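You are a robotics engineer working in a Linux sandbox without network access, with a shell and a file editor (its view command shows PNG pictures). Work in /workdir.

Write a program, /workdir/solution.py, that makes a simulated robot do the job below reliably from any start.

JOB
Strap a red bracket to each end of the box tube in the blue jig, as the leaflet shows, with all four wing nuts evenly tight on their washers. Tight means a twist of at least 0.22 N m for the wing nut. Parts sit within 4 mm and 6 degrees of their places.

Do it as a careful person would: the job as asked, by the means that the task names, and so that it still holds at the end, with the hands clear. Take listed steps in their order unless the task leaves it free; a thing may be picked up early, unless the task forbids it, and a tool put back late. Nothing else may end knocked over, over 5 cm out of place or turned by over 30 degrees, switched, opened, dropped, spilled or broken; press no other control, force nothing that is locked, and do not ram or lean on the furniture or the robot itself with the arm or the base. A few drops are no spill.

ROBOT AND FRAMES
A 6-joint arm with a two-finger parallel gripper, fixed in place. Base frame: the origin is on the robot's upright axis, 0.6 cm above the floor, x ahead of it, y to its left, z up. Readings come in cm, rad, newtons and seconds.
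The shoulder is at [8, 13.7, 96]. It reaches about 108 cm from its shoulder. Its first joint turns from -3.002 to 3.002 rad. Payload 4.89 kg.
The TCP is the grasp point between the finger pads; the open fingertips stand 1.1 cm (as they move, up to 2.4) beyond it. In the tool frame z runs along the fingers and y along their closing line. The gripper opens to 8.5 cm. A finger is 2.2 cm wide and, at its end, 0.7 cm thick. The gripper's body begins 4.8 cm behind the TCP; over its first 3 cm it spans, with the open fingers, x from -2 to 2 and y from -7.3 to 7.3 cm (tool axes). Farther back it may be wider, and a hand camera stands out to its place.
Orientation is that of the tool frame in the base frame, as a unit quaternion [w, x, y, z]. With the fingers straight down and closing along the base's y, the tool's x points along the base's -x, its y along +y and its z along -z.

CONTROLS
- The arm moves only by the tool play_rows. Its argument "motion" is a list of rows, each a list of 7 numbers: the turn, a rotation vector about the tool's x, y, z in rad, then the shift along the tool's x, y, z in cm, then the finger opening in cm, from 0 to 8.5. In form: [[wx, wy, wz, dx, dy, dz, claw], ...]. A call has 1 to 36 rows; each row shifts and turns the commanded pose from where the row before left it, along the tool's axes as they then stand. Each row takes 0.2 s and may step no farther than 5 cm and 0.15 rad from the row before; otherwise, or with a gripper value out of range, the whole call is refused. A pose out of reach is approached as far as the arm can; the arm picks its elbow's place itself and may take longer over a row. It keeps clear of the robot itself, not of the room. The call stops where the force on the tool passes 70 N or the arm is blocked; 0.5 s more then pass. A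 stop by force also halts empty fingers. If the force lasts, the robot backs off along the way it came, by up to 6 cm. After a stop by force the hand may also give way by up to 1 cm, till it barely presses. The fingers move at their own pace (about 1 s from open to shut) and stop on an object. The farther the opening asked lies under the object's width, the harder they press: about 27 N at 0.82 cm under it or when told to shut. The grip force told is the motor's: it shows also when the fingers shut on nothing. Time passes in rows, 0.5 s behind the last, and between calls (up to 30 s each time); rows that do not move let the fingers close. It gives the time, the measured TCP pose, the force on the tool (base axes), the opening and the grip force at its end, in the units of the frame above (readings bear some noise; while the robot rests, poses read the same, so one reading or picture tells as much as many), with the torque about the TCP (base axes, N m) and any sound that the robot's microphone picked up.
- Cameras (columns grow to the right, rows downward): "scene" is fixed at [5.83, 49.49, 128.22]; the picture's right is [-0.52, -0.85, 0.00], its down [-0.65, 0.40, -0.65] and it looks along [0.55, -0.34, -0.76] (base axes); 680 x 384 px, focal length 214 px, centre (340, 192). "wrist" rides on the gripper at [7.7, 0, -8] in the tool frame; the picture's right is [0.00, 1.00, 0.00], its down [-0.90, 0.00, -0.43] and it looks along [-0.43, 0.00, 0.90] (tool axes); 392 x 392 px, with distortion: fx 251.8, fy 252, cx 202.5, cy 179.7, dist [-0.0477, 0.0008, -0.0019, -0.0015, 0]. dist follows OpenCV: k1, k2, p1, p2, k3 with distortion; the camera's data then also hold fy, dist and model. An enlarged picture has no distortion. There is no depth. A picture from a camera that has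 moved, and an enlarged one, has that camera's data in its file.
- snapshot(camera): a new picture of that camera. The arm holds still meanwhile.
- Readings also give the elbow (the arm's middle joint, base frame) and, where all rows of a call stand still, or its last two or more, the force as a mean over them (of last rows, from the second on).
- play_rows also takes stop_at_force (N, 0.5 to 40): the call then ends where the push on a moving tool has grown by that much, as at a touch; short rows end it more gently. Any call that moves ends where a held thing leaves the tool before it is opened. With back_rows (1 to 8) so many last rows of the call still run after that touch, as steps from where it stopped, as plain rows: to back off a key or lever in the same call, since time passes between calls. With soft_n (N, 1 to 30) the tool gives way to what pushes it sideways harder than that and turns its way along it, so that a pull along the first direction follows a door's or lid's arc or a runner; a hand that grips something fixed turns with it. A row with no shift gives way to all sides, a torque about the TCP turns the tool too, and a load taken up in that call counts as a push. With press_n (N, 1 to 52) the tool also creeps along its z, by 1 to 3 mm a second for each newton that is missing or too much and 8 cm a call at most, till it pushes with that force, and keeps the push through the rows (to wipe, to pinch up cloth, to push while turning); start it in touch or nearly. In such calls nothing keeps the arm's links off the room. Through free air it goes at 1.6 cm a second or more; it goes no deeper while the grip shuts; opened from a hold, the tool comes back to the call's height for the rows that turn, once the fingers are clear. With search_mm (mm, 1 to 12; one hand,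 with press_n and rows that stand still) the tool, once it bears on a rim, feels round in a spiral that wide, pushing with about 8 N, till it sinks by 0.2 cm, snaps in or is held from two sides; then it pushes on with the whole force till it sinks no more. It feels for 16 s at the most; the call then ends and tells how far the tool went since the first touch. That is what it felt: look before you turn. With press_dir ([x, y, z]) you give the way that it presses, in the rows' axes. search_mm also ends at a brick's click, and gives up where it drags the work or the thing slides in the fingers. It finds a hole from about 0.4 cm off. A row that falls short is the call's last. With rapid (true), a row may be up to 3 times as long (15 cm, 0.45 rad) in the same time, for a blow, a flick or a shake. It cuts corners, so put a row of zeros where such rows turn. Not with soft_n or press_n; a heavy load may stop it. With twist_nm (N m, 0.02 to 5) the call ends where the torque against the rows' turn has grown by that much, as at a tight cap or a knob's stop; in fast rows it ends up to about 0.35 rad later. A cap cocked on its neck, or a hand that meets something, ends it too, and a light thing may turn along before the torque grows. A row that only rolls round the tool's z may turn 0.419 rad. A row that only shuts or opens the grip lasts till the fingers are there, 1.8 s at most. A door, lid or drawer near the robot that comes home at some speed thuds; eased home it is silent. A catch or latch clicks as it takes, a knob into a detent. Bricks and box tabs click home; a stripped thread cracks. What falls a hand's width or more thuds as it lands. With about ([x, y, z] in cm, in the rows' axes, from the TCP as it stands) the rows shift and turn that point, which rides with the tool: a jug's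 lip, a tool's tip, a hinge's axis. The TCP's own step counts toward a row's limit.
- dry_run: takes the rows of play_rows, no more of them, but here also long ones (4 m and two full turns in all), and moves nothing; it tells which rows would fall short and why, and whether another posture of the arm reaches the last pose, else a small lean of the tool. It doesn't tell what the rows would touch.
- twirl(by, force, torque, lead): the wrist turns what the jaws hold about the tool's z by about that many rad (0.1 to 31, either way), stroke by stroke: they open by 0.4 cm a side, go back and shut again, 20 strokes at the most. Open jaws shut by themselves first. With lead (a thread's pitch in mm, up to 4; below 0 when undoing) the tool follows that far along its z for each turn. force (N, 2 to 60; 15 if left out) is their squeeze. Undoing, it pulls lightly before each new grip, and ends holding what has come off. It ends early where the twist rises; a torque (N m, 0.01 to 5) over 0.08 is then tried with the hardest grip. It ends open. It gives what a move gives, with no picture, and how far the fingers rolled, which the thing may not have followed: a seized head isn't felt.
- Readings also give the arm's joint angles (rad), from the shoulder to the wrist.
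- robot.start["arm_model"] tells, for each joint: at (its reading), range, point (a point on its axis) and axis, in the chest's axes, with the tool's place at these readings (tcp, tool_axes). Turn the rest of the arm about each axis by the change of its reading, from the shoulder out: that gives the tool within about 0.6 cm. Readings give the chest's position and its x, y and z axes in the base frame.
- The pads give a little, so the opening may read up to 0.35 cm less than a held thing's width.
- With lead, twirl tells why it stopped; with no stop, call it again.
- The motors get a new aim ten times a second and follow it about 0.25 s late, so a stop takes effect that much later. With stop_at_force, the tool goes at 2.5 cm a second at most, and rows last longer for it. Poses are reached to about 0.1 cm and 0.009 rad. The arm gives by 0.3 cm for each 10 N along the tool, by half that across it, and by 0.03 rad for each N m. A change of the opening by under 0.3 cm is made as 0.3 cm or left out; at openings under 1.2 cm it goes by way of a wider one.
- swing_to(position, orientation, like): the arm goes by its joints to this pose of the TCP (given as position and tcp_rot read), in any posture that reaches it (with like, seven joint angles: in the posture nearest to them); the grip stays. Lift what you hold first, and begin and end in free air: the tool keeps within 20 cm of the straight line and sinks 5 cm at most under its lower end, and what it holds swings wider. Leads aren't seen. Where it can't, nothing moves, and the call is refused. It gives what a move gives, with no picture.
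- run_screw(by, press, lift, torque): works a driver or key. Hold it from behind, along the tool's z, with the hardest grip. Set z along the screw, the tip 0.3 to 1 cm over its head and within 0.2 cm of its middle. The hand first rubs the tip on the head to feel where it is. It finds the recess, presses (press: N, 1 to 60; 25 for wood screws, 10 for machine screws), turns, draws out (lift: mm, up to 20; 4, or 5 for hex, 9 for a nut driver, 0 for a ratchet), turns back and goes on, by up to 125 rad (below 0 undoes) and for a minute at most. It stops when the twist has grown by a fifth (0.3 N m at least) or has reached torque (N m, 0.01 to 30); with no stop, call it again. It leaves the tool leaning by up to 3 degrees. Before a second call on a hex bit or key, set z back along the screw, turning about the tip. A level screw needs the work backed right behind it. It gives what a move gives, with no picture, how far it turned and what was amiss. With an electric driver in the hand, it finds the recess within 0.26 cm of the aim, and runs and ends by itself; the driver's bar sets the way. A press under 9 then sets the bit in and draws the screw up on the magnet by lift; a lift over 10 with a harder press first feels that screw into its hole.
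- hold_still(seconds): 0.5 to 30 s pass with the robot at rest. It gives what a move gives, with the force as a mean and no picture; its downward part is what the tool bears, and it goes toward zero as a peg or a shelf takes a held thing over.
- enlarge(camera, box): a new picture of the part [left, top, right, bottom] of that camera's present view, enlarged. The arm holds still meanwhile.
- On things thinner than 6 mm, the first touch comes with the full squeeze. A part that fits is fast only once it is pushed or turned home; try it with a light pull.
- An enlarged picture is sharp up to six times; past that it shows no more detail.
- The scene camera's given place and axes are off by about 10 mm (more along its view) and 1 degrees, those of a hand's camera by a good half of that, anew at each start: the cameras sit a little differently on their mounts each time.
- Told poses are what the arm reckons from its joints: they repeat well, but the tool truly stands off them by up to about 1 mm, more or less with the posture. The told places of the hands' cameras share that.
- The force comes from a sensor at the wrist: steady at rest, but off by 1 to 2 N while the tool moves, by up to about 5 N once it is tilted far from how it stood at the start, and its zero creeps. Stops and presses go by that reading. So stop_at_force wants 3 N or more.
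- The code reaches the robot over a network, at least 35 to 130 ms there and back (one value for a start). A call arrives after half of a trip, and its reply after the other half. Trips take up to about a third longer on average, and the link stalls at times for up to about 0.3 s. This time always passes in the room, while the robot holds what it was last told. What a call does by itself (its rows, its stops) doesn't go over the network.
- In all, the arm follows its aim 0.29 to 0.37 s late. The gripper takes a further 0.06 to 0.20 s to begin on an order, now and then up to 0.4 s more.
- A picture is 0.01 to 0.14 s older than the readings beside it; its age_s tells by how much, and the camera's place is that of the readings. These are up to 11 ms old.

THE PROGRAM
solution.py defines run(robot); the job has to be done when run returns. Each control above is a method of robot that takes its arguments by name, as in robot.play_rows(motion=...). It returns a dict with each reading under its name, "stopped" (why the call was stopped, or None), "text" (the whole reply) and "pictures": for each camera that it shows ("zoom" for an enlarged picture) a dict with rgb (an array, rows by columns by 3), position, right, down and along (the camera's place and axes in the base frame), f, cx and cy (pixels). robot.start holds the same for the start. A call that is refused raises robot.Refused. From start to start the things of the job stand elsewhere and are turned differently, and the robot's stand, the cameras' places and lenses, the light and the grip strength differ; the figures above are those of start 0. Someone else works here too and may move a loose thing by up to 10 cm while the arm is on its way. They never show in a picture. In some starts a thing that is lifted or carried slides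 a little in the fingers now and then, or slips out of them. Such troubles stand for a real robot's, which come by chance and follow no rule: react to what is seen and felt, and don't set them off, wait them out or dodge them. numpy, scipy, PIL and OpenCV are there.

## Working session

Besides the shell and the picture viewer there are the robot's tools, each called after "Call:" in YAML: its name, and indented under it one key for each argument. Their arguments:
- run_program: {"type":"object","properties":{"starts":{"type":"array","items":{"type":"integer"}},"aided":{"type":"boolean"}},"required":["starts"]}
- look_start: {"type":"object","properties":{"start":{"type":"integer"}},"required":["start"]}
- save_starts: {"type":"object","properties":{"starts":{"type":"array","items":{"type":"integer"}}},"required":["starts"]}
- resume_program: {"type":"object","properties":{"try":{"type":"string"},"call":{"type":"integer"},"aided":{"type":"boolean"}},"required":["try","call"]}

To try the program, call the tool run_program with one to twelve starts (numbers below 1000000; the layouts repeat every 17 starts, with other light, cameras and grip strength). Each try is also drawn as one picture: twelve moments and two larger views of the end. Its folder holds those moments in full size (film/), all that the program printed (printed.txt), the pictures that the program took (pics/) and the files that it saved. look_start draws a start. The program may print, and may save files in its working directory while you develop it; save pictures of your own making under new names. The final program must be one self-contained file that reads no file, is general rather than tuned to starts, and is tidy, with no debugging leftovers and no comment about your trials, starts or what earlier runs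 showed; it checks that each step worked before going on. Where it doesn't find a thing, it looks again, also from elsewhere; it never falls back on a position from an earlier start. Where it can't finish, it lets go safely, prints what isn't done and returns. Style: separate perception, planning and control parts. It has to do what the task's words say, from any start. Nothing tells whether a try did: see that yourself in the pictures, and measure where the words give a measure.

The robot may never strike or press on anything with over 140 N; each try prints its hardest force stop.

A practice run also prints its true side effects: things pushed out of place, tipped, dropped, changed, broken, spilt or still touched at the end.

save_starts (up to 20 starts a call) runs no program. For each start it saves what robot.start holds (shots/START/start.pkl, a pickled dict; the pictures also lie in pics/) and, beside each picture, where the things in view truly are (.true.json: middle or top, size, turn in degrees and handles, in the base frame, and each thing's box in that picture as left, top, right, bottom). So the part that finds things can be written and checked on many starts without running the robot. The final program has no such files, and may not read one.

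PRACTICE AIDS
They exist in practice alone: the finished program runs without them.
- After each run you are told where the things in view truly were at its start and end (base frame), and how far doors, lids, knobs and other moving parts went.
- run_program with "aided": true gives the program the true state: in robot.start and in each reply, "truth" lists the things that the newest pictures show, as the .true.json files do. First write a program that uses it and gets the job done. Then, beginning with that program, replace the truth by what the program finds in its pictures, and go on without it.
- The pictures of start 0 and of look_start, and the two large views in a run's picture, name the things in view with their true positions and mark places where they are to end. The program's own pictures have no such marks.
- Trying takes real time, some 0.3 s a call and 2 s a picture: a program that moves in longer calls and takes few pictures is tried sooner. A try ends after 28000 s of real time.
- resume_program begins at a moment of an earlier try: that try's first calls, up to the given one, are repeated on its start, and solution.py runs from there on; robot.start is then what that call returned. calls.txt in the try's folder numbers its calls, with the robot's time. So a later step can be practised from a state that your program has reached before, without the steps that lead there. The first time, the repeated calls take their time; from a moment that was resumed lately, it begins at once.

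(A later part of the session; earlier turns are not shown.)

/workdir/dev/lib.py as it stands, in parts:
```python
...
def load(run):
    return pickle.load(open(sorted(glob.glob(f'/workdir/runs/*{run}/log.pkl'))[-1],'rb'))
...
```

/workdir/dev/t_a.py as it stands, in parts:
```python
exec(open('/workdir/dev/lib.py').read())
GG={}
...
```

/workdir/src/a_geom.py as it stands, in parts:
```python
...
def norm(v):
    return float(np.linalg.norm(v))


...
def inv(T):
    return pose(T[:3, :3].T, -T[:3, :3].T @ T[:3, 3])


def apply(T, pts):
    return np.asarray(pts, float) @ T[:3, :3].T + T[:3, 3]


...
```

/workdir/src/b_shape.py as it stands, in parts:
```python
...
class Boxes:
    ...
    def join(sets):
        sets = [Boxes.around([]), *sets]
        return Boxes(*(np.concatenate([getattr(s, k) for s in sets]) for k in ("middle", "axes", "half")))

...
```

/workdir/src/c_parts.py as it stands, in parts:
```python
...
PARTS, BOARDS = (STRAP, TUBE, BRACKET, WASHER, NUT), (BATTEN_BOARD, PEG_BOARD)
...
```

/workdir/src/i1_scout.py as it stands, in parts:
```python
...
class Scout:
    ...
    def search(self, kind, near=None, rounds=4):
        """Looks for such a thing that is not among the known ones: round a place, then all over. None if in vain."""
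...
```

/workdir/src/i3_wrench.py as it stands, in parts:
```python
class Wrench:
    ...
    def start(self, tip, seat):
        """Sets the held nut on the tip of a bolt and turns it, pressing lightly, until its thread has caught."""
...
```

```bash
cd /workdir; python dev/brief.py 044_start110 | cut -c1-480
```

```text
0@-1 0s: bracket.75 bracket.76 tube.77 peg board.92 batten board.86 strap.53/92 strap.58/92 washer.83 washer.84 washer.82 washer.86 nut.63/90 nut.67/90 nut.68/123 nut.69/90
1@62 221s: [(40,36,3.8,1.4)] l.76 g0.00 SETBACK the fingers did not get the wing nut
2@63 261s: rough hop wing nut 2.924 [ 0.  0. -1.] l.74 g1.85 nut.68/90
3@67 302s: [(21,45,3.76,3.9)] l.60 g0.00 SETBACK the fingers did not get the wing nut
4@68 341s: nut.68/90 nut.69/90 [(6,65,3.76,3.3)] l.71 g3.72 stopped in row 8: the held thing left the tool; the commanded pose is now the SETBACK a move was cut short (stopped in row 8: the held thing left th nut.13/164 nut.69/90 nut.64/90
5@87 453s: [(19,19,2.0,2.5),(6,65,3.76,3.3)] l.69 stopped in row 2: the held thing left the tool; the commanded pose is now the g1.00 nut.67/90
6@91 503s: nut.71/90 nut.67/90 strap.58/92 [(11,11,2.0,1.8),(6,65,3.76,3.3)] l.63 g1.92 nut.67/90
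7@104 576s:
8@104 576s: Lstrap [(2,2,0.25,0.3),(42,50,0.78,1.8)] l.53 g0.23
9@105 615s: Lstrap strap.54/92 [(42,50,0.78,1.8)] l.54 g0.75 h.66 stopped in row 5: the held thing left the tool; the commanded pose is now the SETBACK a move was cut short (stopped in row 5: the held thing left th strap.26/10 strap.43/92
10@119 719s: Lstrap [(42,50,0.78,1.8)] l.56 g0.75 h.66 h.59 H0.10 strap.63/0
11@125 770s: Rstrap [(2,2,0.25,0.3),(42,50,0.78,1.8)] l.51 g0.23
12@126 806s: Rstrap strap.48/92 nut.64/90 [(42,50,0.78,1.8)] l.51 g0.75 h.63 stopped in row 12: the held thing left the tool; the commanded pose is now th SETBACK a move was cut short (stopped in row 12: the held thing left t strap.21/90 strap.58/109 peg board.91
13@146 933s: Rstrap [(19,2,0.78,1.1),(42,50,0.78,1.8)] l.54 g0.75
14@147 970s: Rstrap strap.55/92 [(42,50,0.78,1.8)] l.55 g0.75 h.61 h.68 H0.03 strap.67/0
15@156 1033s: tube [(0,0,4.0,0.2)] l.82 g4.00 h.90 h.83 H0.02 tube.72
16@162 1076s: Lbracket strap.64/0 bracket.77 batten board.79 [(0,0,3.8,0.9)] l.87 g3.80 h.84 stopped in row 5: the held thing left the tool; the commanded pose is now the SETBACK a move was cut short (stopped in row 5: the held thing left th bracket.19 bracket.70 batten board.67
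17@185 1213s: tube.70 Lbracket strap.65/0 bracket.83 bracket.62 batten board.60 rough hop bracket 6.413 [ 0.034  0.245 -0.969] rough shove bracket 0.376 [0.427 1.954 0.   ] [ 0.  0. -1.] 0.450
18@200 1280s: Lbracket bracket.50 bracket.78 batten board.63 rough hop bracket 6.372 [ 0.034  0.245 -0.969] rough shove bracket 0.593 [ 1.058 -5.906  0.   ] [ 0.225  0.386 -0.894
19@209 1358s: Lbracket bracket.78 batten board.64 [(40,50,0.3,3.2),(50,40,3.8,1.8)] l.68 g0.29
20@216 1407s: Lbracket bracket.75 [(50,40,3.8,1.8)] l.83 g3.80 h.72 h.71 H-0.01 h.70 bracket.78
21@226 1460s: Rbracket strap.65/0 [(40,50,0.3,1.8),(70,20,3.8,2.3)] l.79 g0.29
22@230 1499s: Rbracket bracket.70 [(70,20,3.8,2.3)] l.90 g3.80 h.90 h.92 H0.06 h.90 bracket.83
23@240 1556s: LRwasher strap.66/0 [(0,0,2.4,0.6)] l.87 g2.20 h.89 h.91 H-0.00 h.93 washer.87
24@250 1606s: LFwasher strap.63/0 [(0,0,2.4,0.5)] l.86 g2.37 h.91 h.91 h.92 H-0.06 h.94 washer.88
25@261 1657s: RRwasher strap.64/0 [(0,0,2.4,0.5)] l.89 g2.41 h.91 h.91 H-0.02 h.94 washer.88
26@271 1709s: RFwasher strap.61/0 [(0,0,2.4,0.6)] l.80 g2.20 h.87 h.93 h.93 H0.03 h.93 washer.88
27@282 1761s: washer.87 LRnut strap.62/0 nut.67/90 [(6,65,3.76,3.3)] l.62 stopped in row 2: the held thing left the tool; the commanded pose is now the g0.00 SETBACK the fingers did not get the wing nut
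28@292 1823s: washer.89 LRnut nut.34/90 nut.68/90 nut.67/90 [(12,75,3.76,4.7)] l.67 stopped in row 2: the held thing left the tool; the commanded pose is now the g0.00 SETBACK the fingers did not get the wing nut
29@308 1936s: washer.89 LRnut nut.68/90 nut.66/90 [(21,45,3.76,4.0)] l.64 stopped in row 1: the held thing left the tool; the commanded pose is now the g0.00 SETBACK the fingers did not get the wing nut
30@318 2006s: washer.86 washer.88 LRnut nut.69/90 nut.68/90 nut.67/90 [(6,65,3.76,3.3)] l.71 g0.00 SETBACK the fingers did not get the wing nut
31@334 2089s: washer.88 LRnut nut.16/103 nut.63/123 [(3,3,3.8,0.5),(63,46,3.8,2.6)] l.63 g3.76
32@347 2177s: washer.88 LRnut nut.67/123 [(63,46,3.8,2.6)] l.67 g3.76
33@354 2238s: washer.89 LRnut nut.68/0 [(0,0,1.69,0.5)] l.68 g1.68 h.74 h.79 H0.01 sunk0.090
34@363 2351s: washer.89 LFnut nut.67/90 [(6,65,3.76,3.3)] l.68 stopped in row 2: the held thing left the tool; the commanded pose is now the g0.00 SETBACK the fingers did not get the wing nut
35@370 2408s: washer.88 LFnut nut.28/56 nut.65/123 rough hop wing nut 2.909 [ 0.  0. -1.] l.64 stopped in row 2: the held thing left the tool; the commanded pose is now the g1.00
36@383 2513s: washer.87 LFnut nut.64/90 [(6,65,3.76,3.3)] l.64 g3.72 stopped in row 18: the held thing left the tool; the commanded pose is now th heard: thud
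37@390 2564s: washer.89 LFnut nut.03/29 nut.00/0 nut.20/107 nut.22/108 nut.11/115 nut.16/87 SETBACK a wing nut is not where it was
38@421 2751s: washer.88 LFnut nut.67/90 [(6,65,3.76,3.3)] l.68 stopped in row 2: the held thing left the tool; the commanded pose is now the g0.00 SETBACK the fingers did not get the wing nut
39@428 2807s: washer.90 LFnut nut.65/0 nut.66/0 [(0,0,3.8,0.2)] l.68 g3.76
40@438 2870s: washer.88 LFnut nut.70/0 [(0,0,1.69,0.5)] l.69 g1.68 h.83 h.80 h.78 H-0.03 sunk0.110
41@448 2986s: washer.85 RRnut strap.63/0 [(20,56,3.8,1.9)] l.71 g3.76
42@455 3046s: washer.86 RRnut nut.68/0 [(0,0,1.69,0.6)] l.66 g1.68 h.74 h.76 H-0.02 sunk0.120
43@464 3162s: washer.89 RFnut nut.20/64 nut.09/19 nut.16/118 nut.11/103 nut.11/2 nut.11/103 nut.10/6 nut.18/99 nut.18/87 nut.11/79
44@532 3529s: Traceback (most recent call last): real 4074.700 cpu 982.500
```

View /workdir/runs/044_start110/film.png

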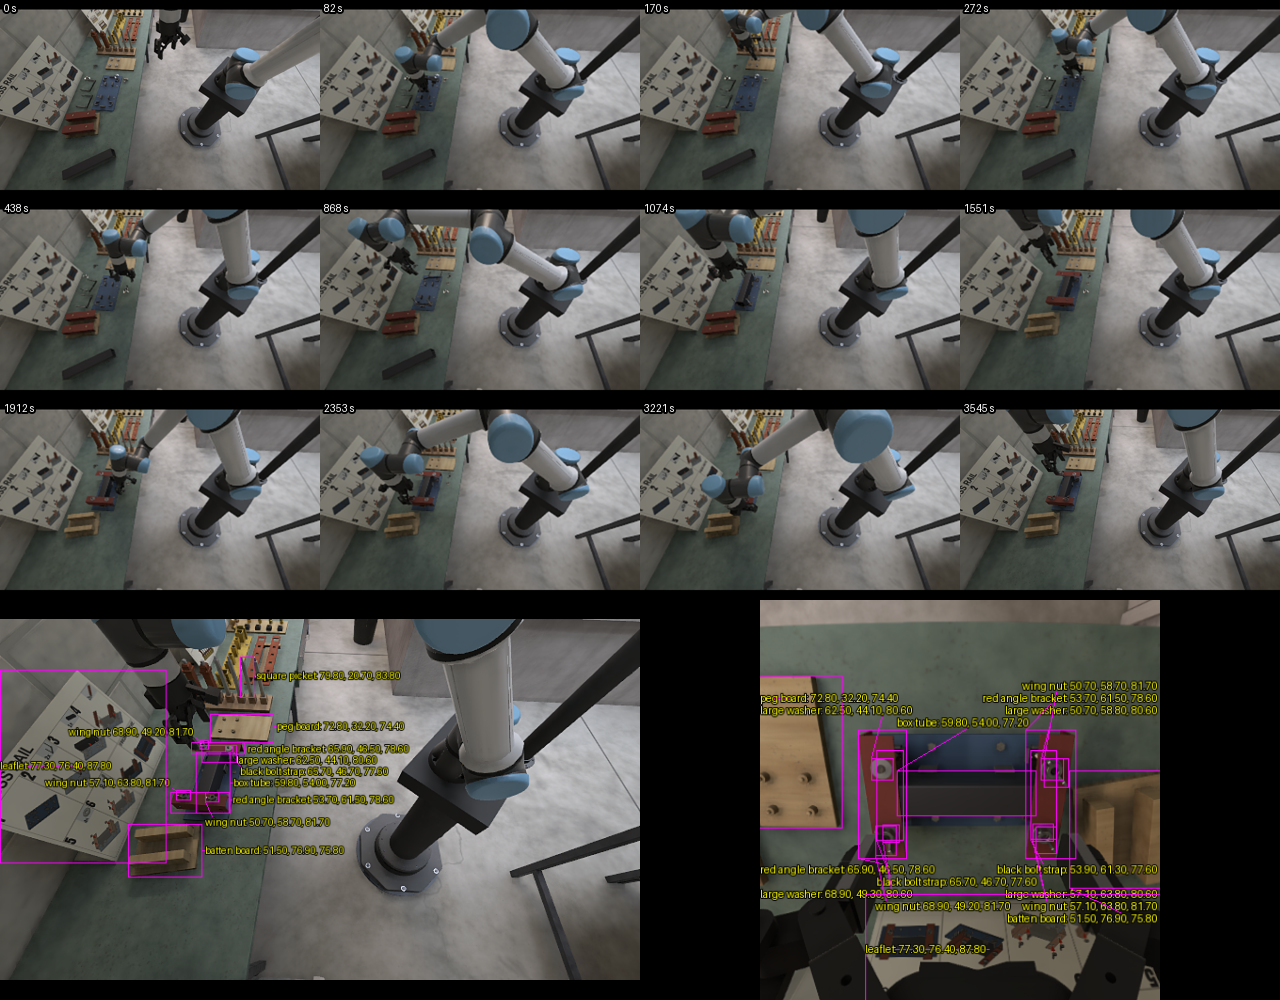

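```bash
cd /workdir && awk '/state 36 /,/state 37 /' runs/044_start110/log.txt | cut -c1-220; cat > dev/nutstat.py <<'E'
import re,glob,sys,collections
tot=collections.defaultdict(lambda:[0,0,0])
for f in sorted(glob.glob('runs/0[34]*_start*/log.txt')):
    run=f.split('/')[1]
    if int(run[:3])<39: continue
    t=open(f).read()
    out=[]
    for blk in re.split(r'\] state \d+ ',t):
        m=re.search(r'plan wing nut \d+ checked; \[\((\d+), (\d+), ([\d.]+)',blk)
        g=re.search(r'gripped ([\d.]+) of ([\d.]+) ([\d.]+)',blk)
        r='rough hop wing nut' in blk
        if not g or not (m or r): continue
        w='rough' if r else m.group(3)
        after=blk[g.end():]
        res='miss' if 'did not get' in after else 'LOST' if ('left the tool' in after or 'slipped' in after) else 'ok'
        if w!='1.69' or res!='ok': out.append(f"{w}{'' if r else '('+m.group(1)+','+m.group(2)+')'}:{g.group(1)[:4]}/{float(g.group(3)):.0f}N:{res}")
        tot[w][['ok','miss','LOST'].index(res)]+=1
    print(run,' '.join(out))
print(dict(tot))
E
python dev/nutstat.py
```

```text
[383|1302] state 36 t 2512.800 real 2975 cpu 614
[386|1309] at rest 0.868 0.838 dz -0.054 turn 0.011
[386|1309] examine washer 0.87 at [-9.43 -4.07  6.65] tilt 0.0 moved [-0.01 -0.02  0.  ] [-0.  -0.  -0.6] 
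[386|1309] ===== left front wing nut 2522.600
[389|1315] recognise wing nut lying 0.645
[389|1315] at rest 0.645 0.643 dz 0.034 turn 0.004
[389|1315] examine wing nut 0.64 at [  0.65 -10.84   0.04] tilt 90.0 moved [0.2  0.72 0.14] [ 33.2 -20.2  33.8] 
[389|1315] plan wing nut 7 checked; [(6, 65, 3.76, 3.3)]
[390|1317] last look wing nut 0.64 at [  0.67 -10.87   0.04] tilt 90.0 moved [ 0.01 -0.02 -0.  ] [ 0.   0.  -0.3] 
[390|1321] touch floor True -0.004 height 0.270
[390|1325] gripped 3.720 of 3.760 21.500 F [0.3 0.1 0.7] off [-0.    -0.025 -0.027]
[390|1329]    >> play_rows stopped in row 18: the held thing left the tool; the commanded pose is now the measured one
[390|1330]    >> play_rows heard: thud
[390|1333] state 37 t 2564.200 real 3004 cpu 617
039_start62 3.8(0,64):3.76/26N:ok 3.76(10,10):3.71/27N:ok 3.8(53,44):3.76/26N:ok rough:1.95/27N:ok 3.76(6,65):2.69/25N:ok
039_start63 3.8(43,54):3.76/78N:ok rough:1.60/82N:ok 2.0(1,1):1.96/81N:ok 3.76(6,65):2.24/1N:LOST rough:0.00/72N:miss rough:0.00/72N:miss rough:0.00/72N:miss rough:1.00/82N:ok 3.76(6,65):0.00/65N:miss 2.0(11,11):1.76/81N:ok rough:1.00/82N:ok 3.8(3,3):3.76/79N:ok 3.8(20,56):0.00/72N:miss 3.76(6,65):0.00/64N:miss 3.76(10,10):3.72/82N:ok
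039_start64 3.8(0,64):3.76/24N:ok 3.8(17,17):3.76/25N:ok
039_start65 2.0(1,1):1.95/51N:ok 3.8(1,64):3.77/52N:ok rough:1.69/52N:ok 3.8(3,3):3.77/51N:ok 3.8(53,44):3.77/51N:ok 3.76(6,65):3.72/50N:ok 3.8(20,56):0.00/42N:miss 3.76(6,65):3.72/49N:ok
040_start15 3.76(6,65):3.72/27N:ok
040_start16 2.0(1,1):1.94/25N:ok
040_start3 3.8(3,3):3.76/18N:ok 3.76(6,65):3.72/18N:ok 2.0(10,11):1.93/19N:ok
040_start4 3.8(40,36):2.12/23N:LOST rough:1.75/15N:ok
041_start66 3.8(40,36):3.76/18N:ok 3.7(50,27):0.36/5N:ok 3.8(10,23):3.76/18N:ok 3.8(53,44):3.76/18N:ok rough:1.60/18N:ok 3.76(6,65):3.69/16N:ok
041_start67 2.0(1,1):1.99/19N:ok 3.76(6,65):3.71/17N:ok 3.8(10,54):3.74/18N:ok 3.8(0,64):3.74/18N:ok 3.76(6,65):3.71/17N:ok
041_start71 rough:3.12/25N:ok 3.76(6,65):3.72/23N:ok 2.0(0,21):1.89/25N:ok 3.76(6,65):3.69/24N:LOST 3.8(43,54):3.75/27N:ok 3.76(6,65):3.72/25N:ok 3.8(0,64):3.75/26N:ok
041_start80 3.8(43,54):3.76/26N:ok rough:2.92/26N:ok 2.0(1,1):1.96/30N:ok 3.76(12,75):3.72/25N:ok 3.76(6,65):3.72/27N:ok 3.76(6,65):3.68/23N:ok
041_start81 3.8(16,17):3.76/39N:LOST 3.8(0,64):3.76/39N:ok rough:1.88/41N:ok 3.76(6,6):3.72/31N:ok 3.76(6,65):3.64/26N:ok 3.8(20,56):3.76/38N:ok 3.76(10,10):0.00/62N:miss
041_start89 3.8(40,36):0.00/61N:miss 3.76(6,65):3.67/20N:ok 3.8(10,66):3.77/23N:LOST rough:1.27/28N:ok 3.76(6,65):3.72/20N:ok rough:0.96/40N:LOST rough:1.56/34N:ok
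042_start0 3.76(6,65):3.71/16N:ok 3.8(10,10):3.74/15N:ok rough:1.01/17N:ok 3.8(0,0):3.74/15N:ok 3.7(50,27):3.63/17N:LOST 3.7(50,27):3.63/15N:LOST 2.0(1,1):1.99/14N:ok 3.76(6,65):3.71/26N:ok 3.76(6,65):3.71/15N:ok 1.69(0,0):1.68/27N:LOST
042_start10 3.76(10,10):3.72/20N:ok 2.0(9,9):1.95/20N:ok 3.8(0,0):3.75/20N:ok 3.76(6,65):3.72/19N:ok 3.8(30,46):3.75/20N:ok 2.0(1,1):2.01/20N:ok 3.76(6,65):3.72/19N:ok 3.8(43,54):3.75/20N:ok
042_start12 3.8(43,54):3.77/18N:ok 2.0(1,1):2.00/18N:ok rough:1.36/17N:ok 3.76(12,66):3.71/20N:ok 3.8(0,0):3.77/17N:ok
042_start14 3.76(6,65):3.68/21N:ok 2.0(1,1):2.00/30N:ok 3.8(1,64):3.77/30N:ok rough:3.28/30N:ok 2.0(1,1):1.96/32N:ok
042_start2 3.8(40,36):3.74/16N:ok 3.76(6,65):3.71/16N:ok 3.76(6,65):3.67/18N:LOST rough:1.56/17N:LOST 3.8(40,36):3.74/16N:ok rough:1.01/28N:ok 3.8(53,44):3.74/16N:LOST 3.8(33,64):3.74/17N:ok
042_start5 rough:3.13/25N:ok 3.8(20,44):0.99/40N:ok rough:3.56/25N:ok 3.8(47,36):3.75/26N:ok rough:1.61/30N:ok 3.8(0,0):3.75/20N:ok 3.8(0,0):3.75/20N:ok
042_start6 rough:1.31/17N:ok rough:1.29/18N:ok 3.76(6,65):3.73/18N:ok 3.8(50,26):3.75/18N:ok rough:1.68/20N:ok rough:3.04/17N:ok 3.8(33,64):3.75/18N:ok 2.0(21,21):1.91/18N:ok 3.8(53,44):3.75/18N:ok 3.76(6,65):3.73/19N:ok 1.69(0,0):1.68/34N:LOST
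042_start8 rough:1.92/46N:ok 3.8(53,44):3.76/45N:ok 3.8(53,44):3.76/45N:ok 3.8(11,0):3.76/44N:ok 3.8(20,56):3.76/44N:ok 3.76(12,75):3.71/36N:ok
043_start1 3.8(30,46):3.76/18N:ok 3.8(10,10):3.76/18N:ok
043_start12 3.8(43,54):3.77/17N:ok 2.0(1,1):1.97/19N:ok rough:1.45/17N:ok
043_start14 2.0(1,1):2.00/32N:ok 3.76(6,65):3.72/27N:ok 3.8(2,64):3.77/29N:ok
043_start15 3.76(6,65):3.72/28N:ok
043_start4 3.8(40,36):3.65/24N:ok
043_start5 rough:3.07/25N:ok 3.8(20,56):3.75/26N:LOST rough:3.56/25N:ok 3.8(0,0):3.75/20N:ok
043_start7 
043_start9 rough:0.00/59N:miss 3.8(0,0):3.75/23N:ok
044_start102 3.8(10,10):3.73/18N:ok 3.76(6,65):3.73/19N:LOST rough:0.00/33N:miss rough:1.65/18N:ok 3.76(21,45):3.75/30N:ok rough:1.07/22N:LOST 3.76(10,10):3.73/18N:ok 3.76(6,65):3.73/21N:ok 3.8(20,20):3.75/18N:ok
044_start103 3.8(30,46):3.76/32N:ok 3.76(10,10):3.71/24N:ok 3.76(6,65):3.71/23N:ok rough:0.99/47N:ok 3.76(6,65):3.71/27N:ok
044_start104 3.8(40,36):3.78/25N:ok 1.69(0,0):1.66/60N:LOST 3.8(10,66):2.59/28N:ok rough:0.99/36N:ok 3.76(12,75):3.71/23N:ok 3.8(40,36):3.78/24N:ok
044_start106 3.8(40,36):1.59/19N:ok 3.8(10,66):3.77/16N:ok rough:3.25/18N:ok 3.76(6,65):3.71/17N:ok rough:1.88/18N:ok 3.8(23,74):3.77/16N:ok
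044_start107 rough:3.07/19N:ok 3.8(20,56):3.75/19N:ok rough:3.69/18N:ok 3.8(3,3):3.75/19N:ok 3.8(53,44):3.75/19N:ok 3.76(6,65):3.69/17N:LOST 3.76(6,65):3.72/17N:ok 3.8(40,36):3.75/18N:ok
044_start108 rough:1.16/19N:ok 3.76(6,65):3.73/17N:ok 3.8(50,26):3.76/17N:ok 3.76(21,45):3.76/16N:ok 3.76(6,65):3.73/16N:ok
044_start109 3.8(33,64):3.74/45N:ok 3.76(12,55):3.71/35N:LOST 3.76(6,65):3.71/35N:ok rough:3.08/42N:ok 3.76(6,65):3.71/36N:ok
044_start110 3.8(40,36):0.00/64N:miss rough:1.85/16N:ok 3.76(21,45):0.00/60N:miss 3.76(6,65):3.72/22N:LOST 2.0(19,19):1.00/39N:ok 2.0(11,11):1.92/22N:ok 3.76(6,65):0.00/59N:miss 3.76(12,75):0.00/46N:miss 3.76(21,45):0.00/59N:miss 3.76(6,65):0.00/60N:miss 3.8(3,3):3.76/25N:ok 3.8(63,46):3.76/23N:ok 3.76(6,65):0.00/57N:miss rough:1.00/43N:ok 3.76(6,65):3.72/22N:LOST 3.76(6,65):0.00/59N:miss 3.8(0,0):3.76/22N:ok 3.8(20,56):3.76/23N:ok
044_start111 rough:1.75/20N:ok 3.76(6,65):3.72/31N:ok 3.8(10,66):3.77/33N:ok 3.76(6,65):3.72/33N:ok 3.8(40,36):3.77/33N:ok
044_start112 2.0(19,19):1.48/22N:ok 3.8(22,56):3.74/35N:ok 3.76(6,65):3.59/27N:ok 3.8(30,46):3.74/35N:ok 2.0(1,1):1.95/37N:ok 3.76(6,65):3.71/33N:ok
044_start113 3.8(0,64):3.76/39N:ok 3.76(10,10):3.72/38N:ok 3.8(43,54):3.76/46N:ok rough:1.92/50N:ok 3.76(6,65):3.72/43N:ok
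044_start116 2.0(1,1):1.96/18N:ok 3.76(6,65):3.72/18N:ok 3.76(6,65):3.72/17N:ok 3.76(6,65):3.72/18N:LOST rough:1.32/18N:ok 3.8(3,3):3.76/18N:ok 3.8(53,44):3.76/18N:ok 3.76(6,65):3.72/17N:ok
{'3.8': [76, 4, 5], '3.76': [56, 10, 9], '1.69': [111, 0, 3], 'rough': [41, 5, 3], '2.0': [22, 0, 0], '3.7': [1, 0, 2]}
```

```bash
cd /workdir && cat > dev/nutlost.py <<'E'
import re,glob,sys,collections
for f in sorted(glob.glob('runs/0[34]*_start*/log.txt')):
    run=f.split('/')[1]
    if int(run[:3])<39: continue
    t=open(f).read()
    B=re.split(r'\] state \d+ ',t)
    for i,blk in enumerate(B):
        m=re.search(r'plan wing nut \d+ checked; \[\((\d+), (\d+), ([\d.]+)',blk)
        g=re.search(r'\|(\d+)\] gripped ([\d.]+) of ([\d.]+) ([\d.]+)',blk)
        r='rough hop wing nut' in blk
        if not g or not (m or r): continue
        w='rough' if r else m.group(3)+'('+m.group(1)+','+m.group(2)+')'
        after=blk[g.end():]
        l=re.search(r'\|(\d+)\]    >> play_rows stopped in row (\d+): the held',after)
        if not(l or 'did not get' in after or 'slipped' in after): continue
        at=re.findall(r'(?:examine|look) wing nut (0\.[5-9]\d) at \[([^\]]*)\] tilt ([\d.]+)',''.join(B[max(0,i-1):i])+blk[:g.start()])
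        nx=re.findall(r'examine wing nut (0\.[5-9]\d) at \[([^\]]*)\] tilt ([\d.]+)',after+''.join(B[i+1:i+2]))
        print(run,i-1,w,g.group(2),'call+%d row %s'%(int(l.group(1))-int(g.group(1)),l.group(2)) if l else '-', 'SETBACK' if 'SETBACK' in after else 'lay','inj' if 'injected' in after else '','| from',at and at[-1][1:],'to',nx and nx[0][1:])
E
python dev/nutlost.py | sed 's/  */ /g'
```

```text
039_start63 17 3.76(6,65) 2.240 - SETBACK | from (' -5.55 -11.67 0.04', '90.0') to ('-9.89 -8.06 0.04', '90.0')
039_start63 18 rough 0.000 - SETBACK | from ('-9.89 -8.08 0.04', '90.0') to ('-9.92 -7.96 0.04', '90.0')
039_start63 19 rough 0.000 - SETBACK | from ('-9.92 -7.96 0.04', '90.0') to ('-9.96 -7.84 0.04', '90.0')
039_start63 20 rough 0.000 - SETBACK | from ('-9.96 -7.84 0.04', '90.0') to ('-9.8 -7.44 0.04', '90.0')
039_start63 22 3.76(6,65) 0.000 - SETBACK | from (' -5.64 -11.88 0.04', '90.0') to (' 6.39 -16.07 0.22', '0.0')
039_start63 40 3.8(20,56) 0.000 - SETBACK | from (' -3.76 -20.15 0.56', '0.1') to ('23.2 -1.78 1.24', '90.0')
039_start63 41 3.76(6,65) 0.000 - SETBACK | from ('23.2 -1.75 1.24', '90.0') to ('15.36 -3.72 0.22', '0.0')
039_start65 24 3.8(20,56) 0.000 - SETBACK | from (' -0.03 -12.72 0.22', '0.0') to ('27.44 -9.15 1.24', '90.0')
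040_start4 1 3.8(40,36) 2.120 call+1 row 3 SETBACK | from ('18.51 -0.68 1.25', '90.0') to ('15.18 1.05 -0.11', '123.0')
041_start71 17 3.76(6,65) 3.690 call+3 row 10 SETBACK | from (' -0.95 -11.61 0.04', '90.0') to (' -9.16 -13.59 -0.11', '123.0')
041_start81 1 3.8(16,17) 3.760 call+3 row 14 SETBACK | from ('13.29 -4.79 0.53', '139.2') to (' 7.76 -8.01 0.04', '90.0')
041_start81 23 3.76(10,10) 0.000 - SETBACK | from ('31.59 -7.33 0.22', '0.0') to (' 31.49 -16.46 0.22', '0.0')
041_start89 1 3.8(40,36) 0.000 - SETBACK | from ('18.47 -0.7 1.25', '90.0') to ('18.66 1.35 1.24', '90.0')
041_start89 18 3.8(10,66) 3.770 call+2 row 3 SETBACK | from (' 10.56 -15.97 0.05', '90.0') to (' 8.7 -17.24 0.22', '0.0')
041_start89 23 rough 0.960 call+1 row 5 SETBACK | from ('29.87 11.22 -0.11', '123.0') to ('28.62 12.91 0.04', '90.0')
042_start0 23 3.7(50,27) 3.630 call+1 row 4 SETBACK | from [] to (' -6.84 -11.71 0.04', '90.0')
042_start0 24 3.7(50,27) 3.630 call+1 row 5 SETBACK | from (' -6.84 -11.71 0.04', '90.0') to (' -6.85 -11.54 0.04', '90.0')
042_start0 29 1.69(0,0) 1.680 call+7 row 3 SETBACK inj | from ('-8.99 1.43 7.58', '0.0') to ('-9.23 4.11 8.31', '0.9')
042_start2 32 3.76(6,65) 3.670 call+4 row 18 lay | from (' 0.18 -14.77 0.04', '90.0') to (' -3.92 -14.88 0.22', '0.0')
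042_start2 34 rough 1.560 call+3 row 6 SETBACK | from ('28.59 17.1 0.04', '90.0') to ('32.98 14.49 0.24', '77.6')
042_start2 41 3.8(53,44) 3.740 call+2 row 3 SETBACK | from (' 1.93 -11.78 -0.11', '123.0') to (' 2.71 -12.99 -0.11', '123.0')
042_start6 35 1.69(0,0) 1.680 call+2 row 3 SETBACK | from ('-19.26 -6.55 0.22', '0.0') to ('-19.21 -6.57 0.22', '0.0')
043_start5 2 3.8(20,56) 3.750 call+3 row 13 SETBACK | from (' 9.67 12.21 0.05', '90.0') to ('10.03 -1.65 1.02', '0.0')
043_start9 1 rough 0.000 - SETBACK | from ('5.78 5.53 0.88', '108.7') to ('8.88 8.78 0.22', '0.0')
044_start102 2 3.76(6,65) 3.730 call+3 row 11 SETBACK | from ('14.43 -8.5 0.04', '90.0') to (' 14.06 -10.44 0.04', '90.0')
044_start102 3 rough 0.000 - SETBACK | from ('13.5 8.11 0.15', '83.4') to ('11.85 13.95 0.04', '90.0')
044_start102 6 rough 1.070 call+3 row 10 SETBACK | from ('13.74 7.78 0.04', '90.0') to ('-7.32 -9.71 0.22', '0.0')
044_start107 20 3.76(6,65) 3.690 call+1 row 5 SETBACK | from (' 0.51 -11.96 0.04', '90.0') to (' 0.49 -11.53 0.04', '90.0')
044_start109 15 3.76(12,55) 3.710 call+3 row 23 SETBACK | from (' 25.25 -11. 0.04', '90.0') to ('12.13 -8.69 0.22', '0.0')
044_start110 1 3.8(40,36) 0.000 - SETBACK | from ('10.08 -9.72 0.05', '90.0') to (' 0.53 -11.72 0.04', '90.0')
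044_start110 3 3.76(21,45) 0.000 - SETBACK | from ('10.03 17.2 0.04', '90.0') to ('11.37 -8.23 0.04', '90.0')
044_start110 4 3.76(6,65) 3.720 call+3 row 8 SETBACK | from ('11.37 -8.25 0.04', '90.0') to (' 3.41 -11.74 0.04', '90.0')
044_start110 27 3.76(6,65) 0.000 - SETBACK | from (' 0.57 -11.72 0.04', '90.0') to (' 1.36 -9.58 0.04', '90.0')
044_start110 28 3.76(12,75) 0.000 - SETBACK | from (' 1.36 -9.6 0.04', '90.0') to (' 2.09 -10.05 0.04', '90.0')
044_start110 29 3.76(21,45) 0.000 - SETBACK | from (' 2.09 -10.07 0.04', '90.0') to (' 1.66 -12.07 0.04', '90.0')
044_start110 30 3.76(6,65) 0.000 - SETBACK | from (' 1.66 -12.05 0.04', '90.0') to (' -2.4 -12.47 -0.11', '123.0')
044_start110 34 3.76(6,65) 0.000 - SETBACK | from (' 7.48 -12.11 0.04', '90.0') to (' 6.37 -9.65 -0.11', '123.0')
044_start110 36 3.76(6,65) 3.720 call+4 row 18 lay | from (' 0.67 -10.87 0.04', '90.0') to []
044_start110 38 3.76(6,65) 0.000 - SETBACK | from (' 14.05 -11.58 0.04', '90.0') to (' 12.99 -13.01 0.22', '0.0')
044_start116 19 3.76(6,65) 3.720 call+3 row 23 SETBACK | from ('24.01 -4.32 1.24', '90.0') to (' 0.75 -16.82 0.04', '90.0')
```

```bash
cd /workdir && cat > dev/falls.py <<'E'
exec(open('/workdir/dev/lib.py').read())
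import re,glob,pickle
for f in sorted(glob.glob('runs/04[0-4]_start*/log.txt')):
    run=f.split('/')[1]
    t=open(f).read()
    ev=[(int(m.group(1)),'inj' if 'injected' in m.group(2) else 'nat') for m in re.finditer(r'\[(\d+)\|\d+\] SETBACK (injected drop|a move was cut short \(stopped in row \d+: the held|the [a-z ]+ slipped)',t)]
    if not ev: continue
    L=pickle.load(open(f.replace('log.txt','log.pkl'),'rb'))
    F=[e for e in L['events'] if e['name']=='fit' and e['tag']=='examine']
    for p,how in ev:
        G=[e for e in F if e['pic']>p]
        if not G: continue
        kind=[k for k in PARTS+BOARDS if k.name==G[0]['kind']][0]
        loc=lambda e,T: apply(inv(e['jig'])@T,kind.shape.middle).round(1)
        a=loc(G[0],G[0]['prior'])
        good=[e for e in G if e['kind']==kind.name and e['score']>kind.sure and e['pic']<p+45]
        b=loc(good[0],good[0]['T']) if good else None
        print(kind.name,run,how,a[:2],'->',b,'' if b is None else round(norm((a-b)[:2]),1))
E
python dev/falls.py | sort | sed 's/  */ /g'
```

```text
bracket 040_start15 inj [-10.6 -0.2] -> [-13.6 -2.3 1.1] 3.7
bracket 040_start15 inj [-9.7 0. ] -> [-13.6 -2. 1.9] 4.4
bracket 040_start16 inj [-38.5 -10.1] -> [-35.7 -10.1 -0.6] 2.8
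bracket 040_start16 inj [-39.9 -10.1] -> [-39.1 -8.5 -0.6] 1.8
bracket 040_start16 inj [-40. -10.1] -> [-40.1 -11.6 1.1] 1.5
bracket 040_start16 inj [-40.1 -10.1] -> [-39.7 -10.5 -0.6] 0.6
bracket 040_start4 inj [-19.7 -2.6] -> [-27.7 5. 3. ] 11.0
bracket 040_start4 inj [-9.4 -2.2] -> [-15.4 -5.1 1.5] 6.7
bracket 040_start4 inj [-9.6 0. ] -> [-16.6 -0.5 1.5] 7.0
bracket 040_start4 inj [-9.6 0.1] -> [-16.7 0.7 1.5] 7.1
bracket 042_start10 inj [-10.9 0.6] -> [-13.7 5.2 2.1] 5.4
bracket 042_start10 inj [-39.9 -9.5] -> [-45. -8.4 1.1] 5.2
bracket 042_start12 inj [-30.3 -10.4] -> [-16.8 -1.1 1.1] 16.4
bracket 042_start12 inj [-9.6 0. ] -> [-27.8 -8. 3. ] 19.9
bracket 042_start14 inj [-13.3 1.4] -> [-16.7 1. 1.1] 3.4
bracket 042_start14 inj [-31.4 -5.6] -> [-31.6 -9.3 1.6] 3.7
bracket 042_start14 nat [-37.6 10.4] -> [-35.9 9.7 -0.6] 1.8
bracket 042_start2 inj [-12.5 -1.9] -> [-32.4 -5.2 1.1] 20.2
bracket 042_start2 inj [-35.5 -7.8] -> [-40.6 -10.5 3.1] 5.8
bracket 042_start5 inj [-10.9 -0.3] -> [-21.8 -2.7 2.3] 11.2
bracket 042_start5 inj [-50.3 -19.7] -> [-51.7 -19.9 1.1] 1.4
bracket 042_start6 inj [-12.5 2.5] -> [-10.4 8.7 1.8] 6.5
bracket 042_start6 inj [-27.3 -0.5] -> [-31.7 -9.6 1.1] 10.1
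bracket 042_start8 inj [-35.5 -10.2] -> [-30.6 -3.3 1.1] 8.5
bracket 042_start8 inj [9.6 0.1] -> [-2.3 11.2 -0.2] 16.3
bracket 043_start1 inj [-29.1 -3. ] -> [-20.2 -6.6 1.1] 9.6
bracket 043_start1 inj [-43.6 -7. ] -> [-47.9 -0.4 -0.6] 7.9
bracket 043_start1 inj [-9.7 0.1] -> [-15.6 0.6 1.5] 5.9
bracket 043_start1 nat [-47.8 -0.3] -> [-48.1 -0.2 -0.6] 0.3
bracket 043_start12 inj [-10.4 -0.9] -> [-25.5 -7.5 3. ] 16.5
bracket 043_start12 inj [-28.2 5.3] -> [-35.4 7. -0.6] 7.4
bracket 043_start12 inj [-38.3 8.6] -> [-38.2 18.3 1.1] 9.7
bracket 043_start12 inj [-40. -10.1] -> [-46. -18.2 1.1] 10.1
bracket 043_start12 nat [-32.4 11.9] -> [-32.3 12.2 1.1] 0.3
bracket 043_start14 inj [-10.5 -0. ] -> [-18.1 14.4 1.1] 16.3
bracket 043_start14 inj [-16.4 3.8] -> [-13.3 2.2 3.1] 3.5
bracket 043_start14 inj [-35.4 -9.4] -> [-32.9 -17.6 1.1] 8.6
bracket 043_start14 inj [-7.2 3. ] -> [-13.6 4. 5.6] 6.5
bracket 043_start4 inj [-30.7 -6. ] -> [-33.3 -7.4 1.1] 3.0
bracket 043_start4 inj [-39.7 -3.2] -> [-39. -4.9 1.1] 1.8
bracket 043_start4 inj [-9.7 0. ] -> [-37.1 13.5 1.1] 30.5
bracket 043_start4 inj [-9.7 0.1] -> [-17.2 0.1 1.9] 7.5
bracket 043_start5 inj [-10.9 -0.2] -> [-18.2 -1.6 3. ] 7.4
bracket 043_start5 inj [-21.3 -2.1] -> [-32.6 -3.4 1.4] 11.4
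bracket 043_start5 inj [-26.8 2.1] -> [-31.3 5. 1.7] 5.4
bracket 043_start5 inj [-46. 7.4] -> [-48.1 1.1 1.1] 6.6
bracket 043_start5 nat [-26.8 2.1] -> [-31.3 5. 1.7] 5.4
bracket 043_start9 inj [-13.1 0.4] -> [-15.6 -0.2 1.8] 2.6
bracket 043_start9 inj [-19.5 0.8] -> [-23.3 0.9 2.3] 3.8
bracket 043_start9 inj [-43.2 -8.6] -> [-41.6 -0.8 -0.6] 8.0
bracket 044_start110 nat [-16.1 6.2] -> [-35.1 5.1 1.1] 19.0
strap 040_start15 inj [-2.8 8. ] -> [ 7.9 12.7 -0.5] 11.7
strap 040_start15 inj [-38.6 -12.3] -> [-40.2 -11.2 -0.5] 1.9
strap 040_start16 inj [-15.6 5.9] -> [-15. 7. 0.1] 1.3
strap 040_start16 inj [-15.8 -1.7] -> [-15.7 6. 1.3] 7.7
strap 040_start3 inj [ 5.5 -1.1] -> [5.8 4. 0.4] 5.1
strap 040_start3 inj [-10.7 -8.3] -> [-12.4 -5.6 0.9] 3.2
strap 040_start4 inj [-17.5 -12.5] -> [-16.6 -12.9 -0.3] 1.0
strap 040_start4 inj [-9.5 -1.2] -> [-21. -16.7 -0.3] 19.3
strap 041_start89 nat [6.3 5. ] -> [ 7.3 12. -0.3] 7.1
strap 042_start6 nat [-9.4 0. ] -> [-5.2 3.8 1. ] 5.7
strap 043_start12 nat [-1.7 8.3] -> [ 4.9 15.6 -0.3] 9.8
strap 043_start12 nat [-23.2 3. ] -> [-13.6 10.3 0.1] 12.1
strap 044_start106 nat [-9.2 0.1] -> [-13.8 0.5 0.6] 4.6
strap 044_start106 nat [-9.7 -0.6] -> [-6.8 -5.8 1. ] 6.0
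strap 044_start110 nat [ 9.4 -0.1] -> [13.9 -1.7 0.6] 4.8
strap 044_start110 nat [-16.2 -9.1] -> [-18.6 -14.6 -0.3] 6.0
tube 040_start15 inj [-19.4 1.1] -> [-7.8 3. 4.1] 11.8
tube 040_start15 inj [-7.2 0.9] -> [-6.7 5.2 3.9] 4.3
tube 040_start3 inj [-16.4 2. ] -> [-23.9 3.2 7.9] 7.6
tube 040_start4 inj [-18.3 -1.7] -> [-22.3 -1.6 7.9] 4.0
tube 040_start4 inj [-43.1 -6.7] -> [-36.4 -5.6 2.2] 6.8
tube 041_start81 nat [-44.4 9.7] -> [-45.4 10.2 2.2] 1.1
tube 044_start108 nat [-35.4 12.7] -> [-34.3 12.5 2.2] 1.1
washer 042_start0 inj [ 9.4 -4. ] -> [ 8.3 -16.3 -0.7] 12.3
washer 042_start0 inj [-9.3 4.1] -> [-9.4 4. 6.6] 0.1
washer 042_start0 inj [26. 5.4] -> [25.9 5.5 1.5] 0.1
washer 042_start10 inj [-8. -3.7] -> [ -2.4 -11.4 -0.7] 9.5
washer 042_start10 inj [-9.4 4.1] -> [-9.4 4.2 6.6] 0.1
washer 042_start10 inj [-9.4 4.2] -> [-11.1 3.9 6.6] 1.7
washer 042_start10 nat [ -2.1 -10.7] -> [ -2.5 -10.6 -0.7] 0.4
washer 042_start2 inj [20.6 8.9] -> [20.6 8.9 1.5] 0.0
washer 042_start2 inj [23.2 4.4] -> [27.1 4.5 1.5] 3.9
washer 042_start2 inj [9.3 4.1] -> [9.3 4.1 6.7] 0.0
washer 042_start6 inj [-9.4 4.2] -> [-9.3 4.1 6.7] 0.1
washer 042_start6 inj [26. 5.1] -> [26. 5.1 1.5] 0.0
washer 042_start6 inj [9.3 4.1] -> [9.4 4.2 6.7] 0.1
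washer 042_start8 inj [-5.9 10.2] -> [ 2.1 12.3 -0.7] 8.3
washer 042_start8 inj [-8.5 12.6] -> [-8.2 13.4 -0.7] 0.9
wing nut 040_start4 nat [18.5 -0.7] -> [15.2 1.1 -0.1] 3.8
wing nut 041_start71 nat [ -7.8 -13.3] -> [ -9.2 -13.6 -0.1] 1.4
wing nut 041_start81 nat [ 11.1 -11.6] -> [ 7.8 -8. 0. ] 4.9
wing nut 041_start89 nat [29.8 11.3] -> [28.6 12.9 0. ] 2.0
wing nut 042_start0 inj [-33.6 -4.1] -> [-33.2 -8.5 0.2] 4.4
wing nut 042_start0 inj [-34. -4.9] -> [-32.7 -3.9 0. ] 1.6
wing nut 042_start0 inj [-9.3 4.1] -> [-8.9 1.4 7.6] 2.7
wing nut 042_start0 inj [-9.3 4.1] -> [-9.2 4.1 8.3] 0.1
wing nut 042_start0 nat [ -6.8 -11.7] -> [ -6.8 -11.5 0. ] 0.2
wing nut 042_start0 nat [ -6.8 -12. ] -> [ -6.8 -11.7 0. ] 0.3
wing nut 042_start10 inj [ -0.3 -11. ] -> [ 8.8 -3.4 7.4] 11.9
wing nut 042_start10 inj [ -7.7 -15.4] -> [ -6.6 -14.9 0.2] 1.2
wing nut 042_start10 inj [-6.4 -6.5] -> [ 1.3 -15.3 -0.1] 11.7
wing nut 042_start10 inj [-9.4 4.1] -> [-11. 4.6 0.8] 1.7
wing nut 042_start12 inj [ 0.5 -11.6] -> [ 0.6 -9.3 0.2] 2.3
wing nut 042_start12 inj [-0.3 -4.8] -> [-2.9 -1.5 0.8] 4.2
wing nut 042_start14 inj [ 9.4 -10. ] -> [10.5 -9.5 0. ] 1.2
wing nut 042_start14 inj [7.7 0.8] -> [5.2 6.1 0.8] 5.9
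wing nut 042_start2 inj [ 0.5 -11.6] -> [ 0.2 -14.7 0. ] 3.1
wing nut 042_start2 inj [ 0.5 -11.7] -> [ 0.3 -13.1 0.2] 1.4
wing nut 042_start2 inj [9.2 4. ] -> [19.6 7.2 1.7] 10.9
wing nut 042_start2 inj [9.3 4.1] -> [8.2 2.8 7.7] 1.7
wing nut 042_start2 nat [26.5 15.1] -> [33. 14.5 0.2] 6.5
wing nut 042_start5 inj [ 0.7 -11.7] -> [ -0.2 -12.5 0.2] 1.2
wing nut 042_start5 inj [ 4.6 -10.5] -> [10.6 -6.2 0.8] 7.4
wing nut 042_start5 inj [ -0.9 -11.6] -> [ -1.3 -11.7 0.2] 0.4
wing nut 042_start5 inj [11.1 -0.3] -> [14.8 6.8 0. ] 8.0
wing nut 042_start6 inj [ 6.9 -10.3] -> [ 8.2 -0. 0.8] 10.4
wing nut 042_start6 inj [ 4.3 -2.3] -> [5.5 7.8 0. ] 10.2
wing nut 042_start6 inj [ 4.9 -8. ] -> [ 0.6 -3.6 0.7] 6.2
wing nut 042_start6 inj [ 7.9 -0.6] -> [11.7 4.1 0.8] 6.0
wing nut 042_start8 inj [ 1.6 -13.6] -> [ 5.6 -3.1 10.4] 11.2
wing nut 042_start8 inj [-9.2 4.1] -> [-8.4 2.9 7.7] 1.4
wing nut 042_start8 inj [21.5 15. ] -> [19.7 12.1 0. ] 3.4
wing nut 043_start5 nat [ 7.3 -2.7] -> [10. -1.7 1. ] 2.9
wing nut 044_start102 nat [ 9.3 -8.7] -> [ 14.1 -10.4 0. ] 5.1
wing nut 044_start102 nat [-6.5 -7.7] -> [-7.3 -9.7 0.2] 2.2
wing nut 044_start104 nat [-1.1 -9.6] -> [ -0.4 -10.7 0.2] 1.3
wing nut 044_start107 nat [ 0.5 -11.9] -> [ 0.5 -11.5 0. ] 0.4
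wing nut 044_start109 nat [ 11. -11.8] -> [12.1 -8.7 0.2] 3.3
wing nut 044_start110 nat [ 6.6 -12.5] -> [ 3.4 -11.7 0. ] 3.3
wing nut 044_start116 nat [ 0.5 -11.6] -> [ 0.7 -16.8 0. ] 5.2
```

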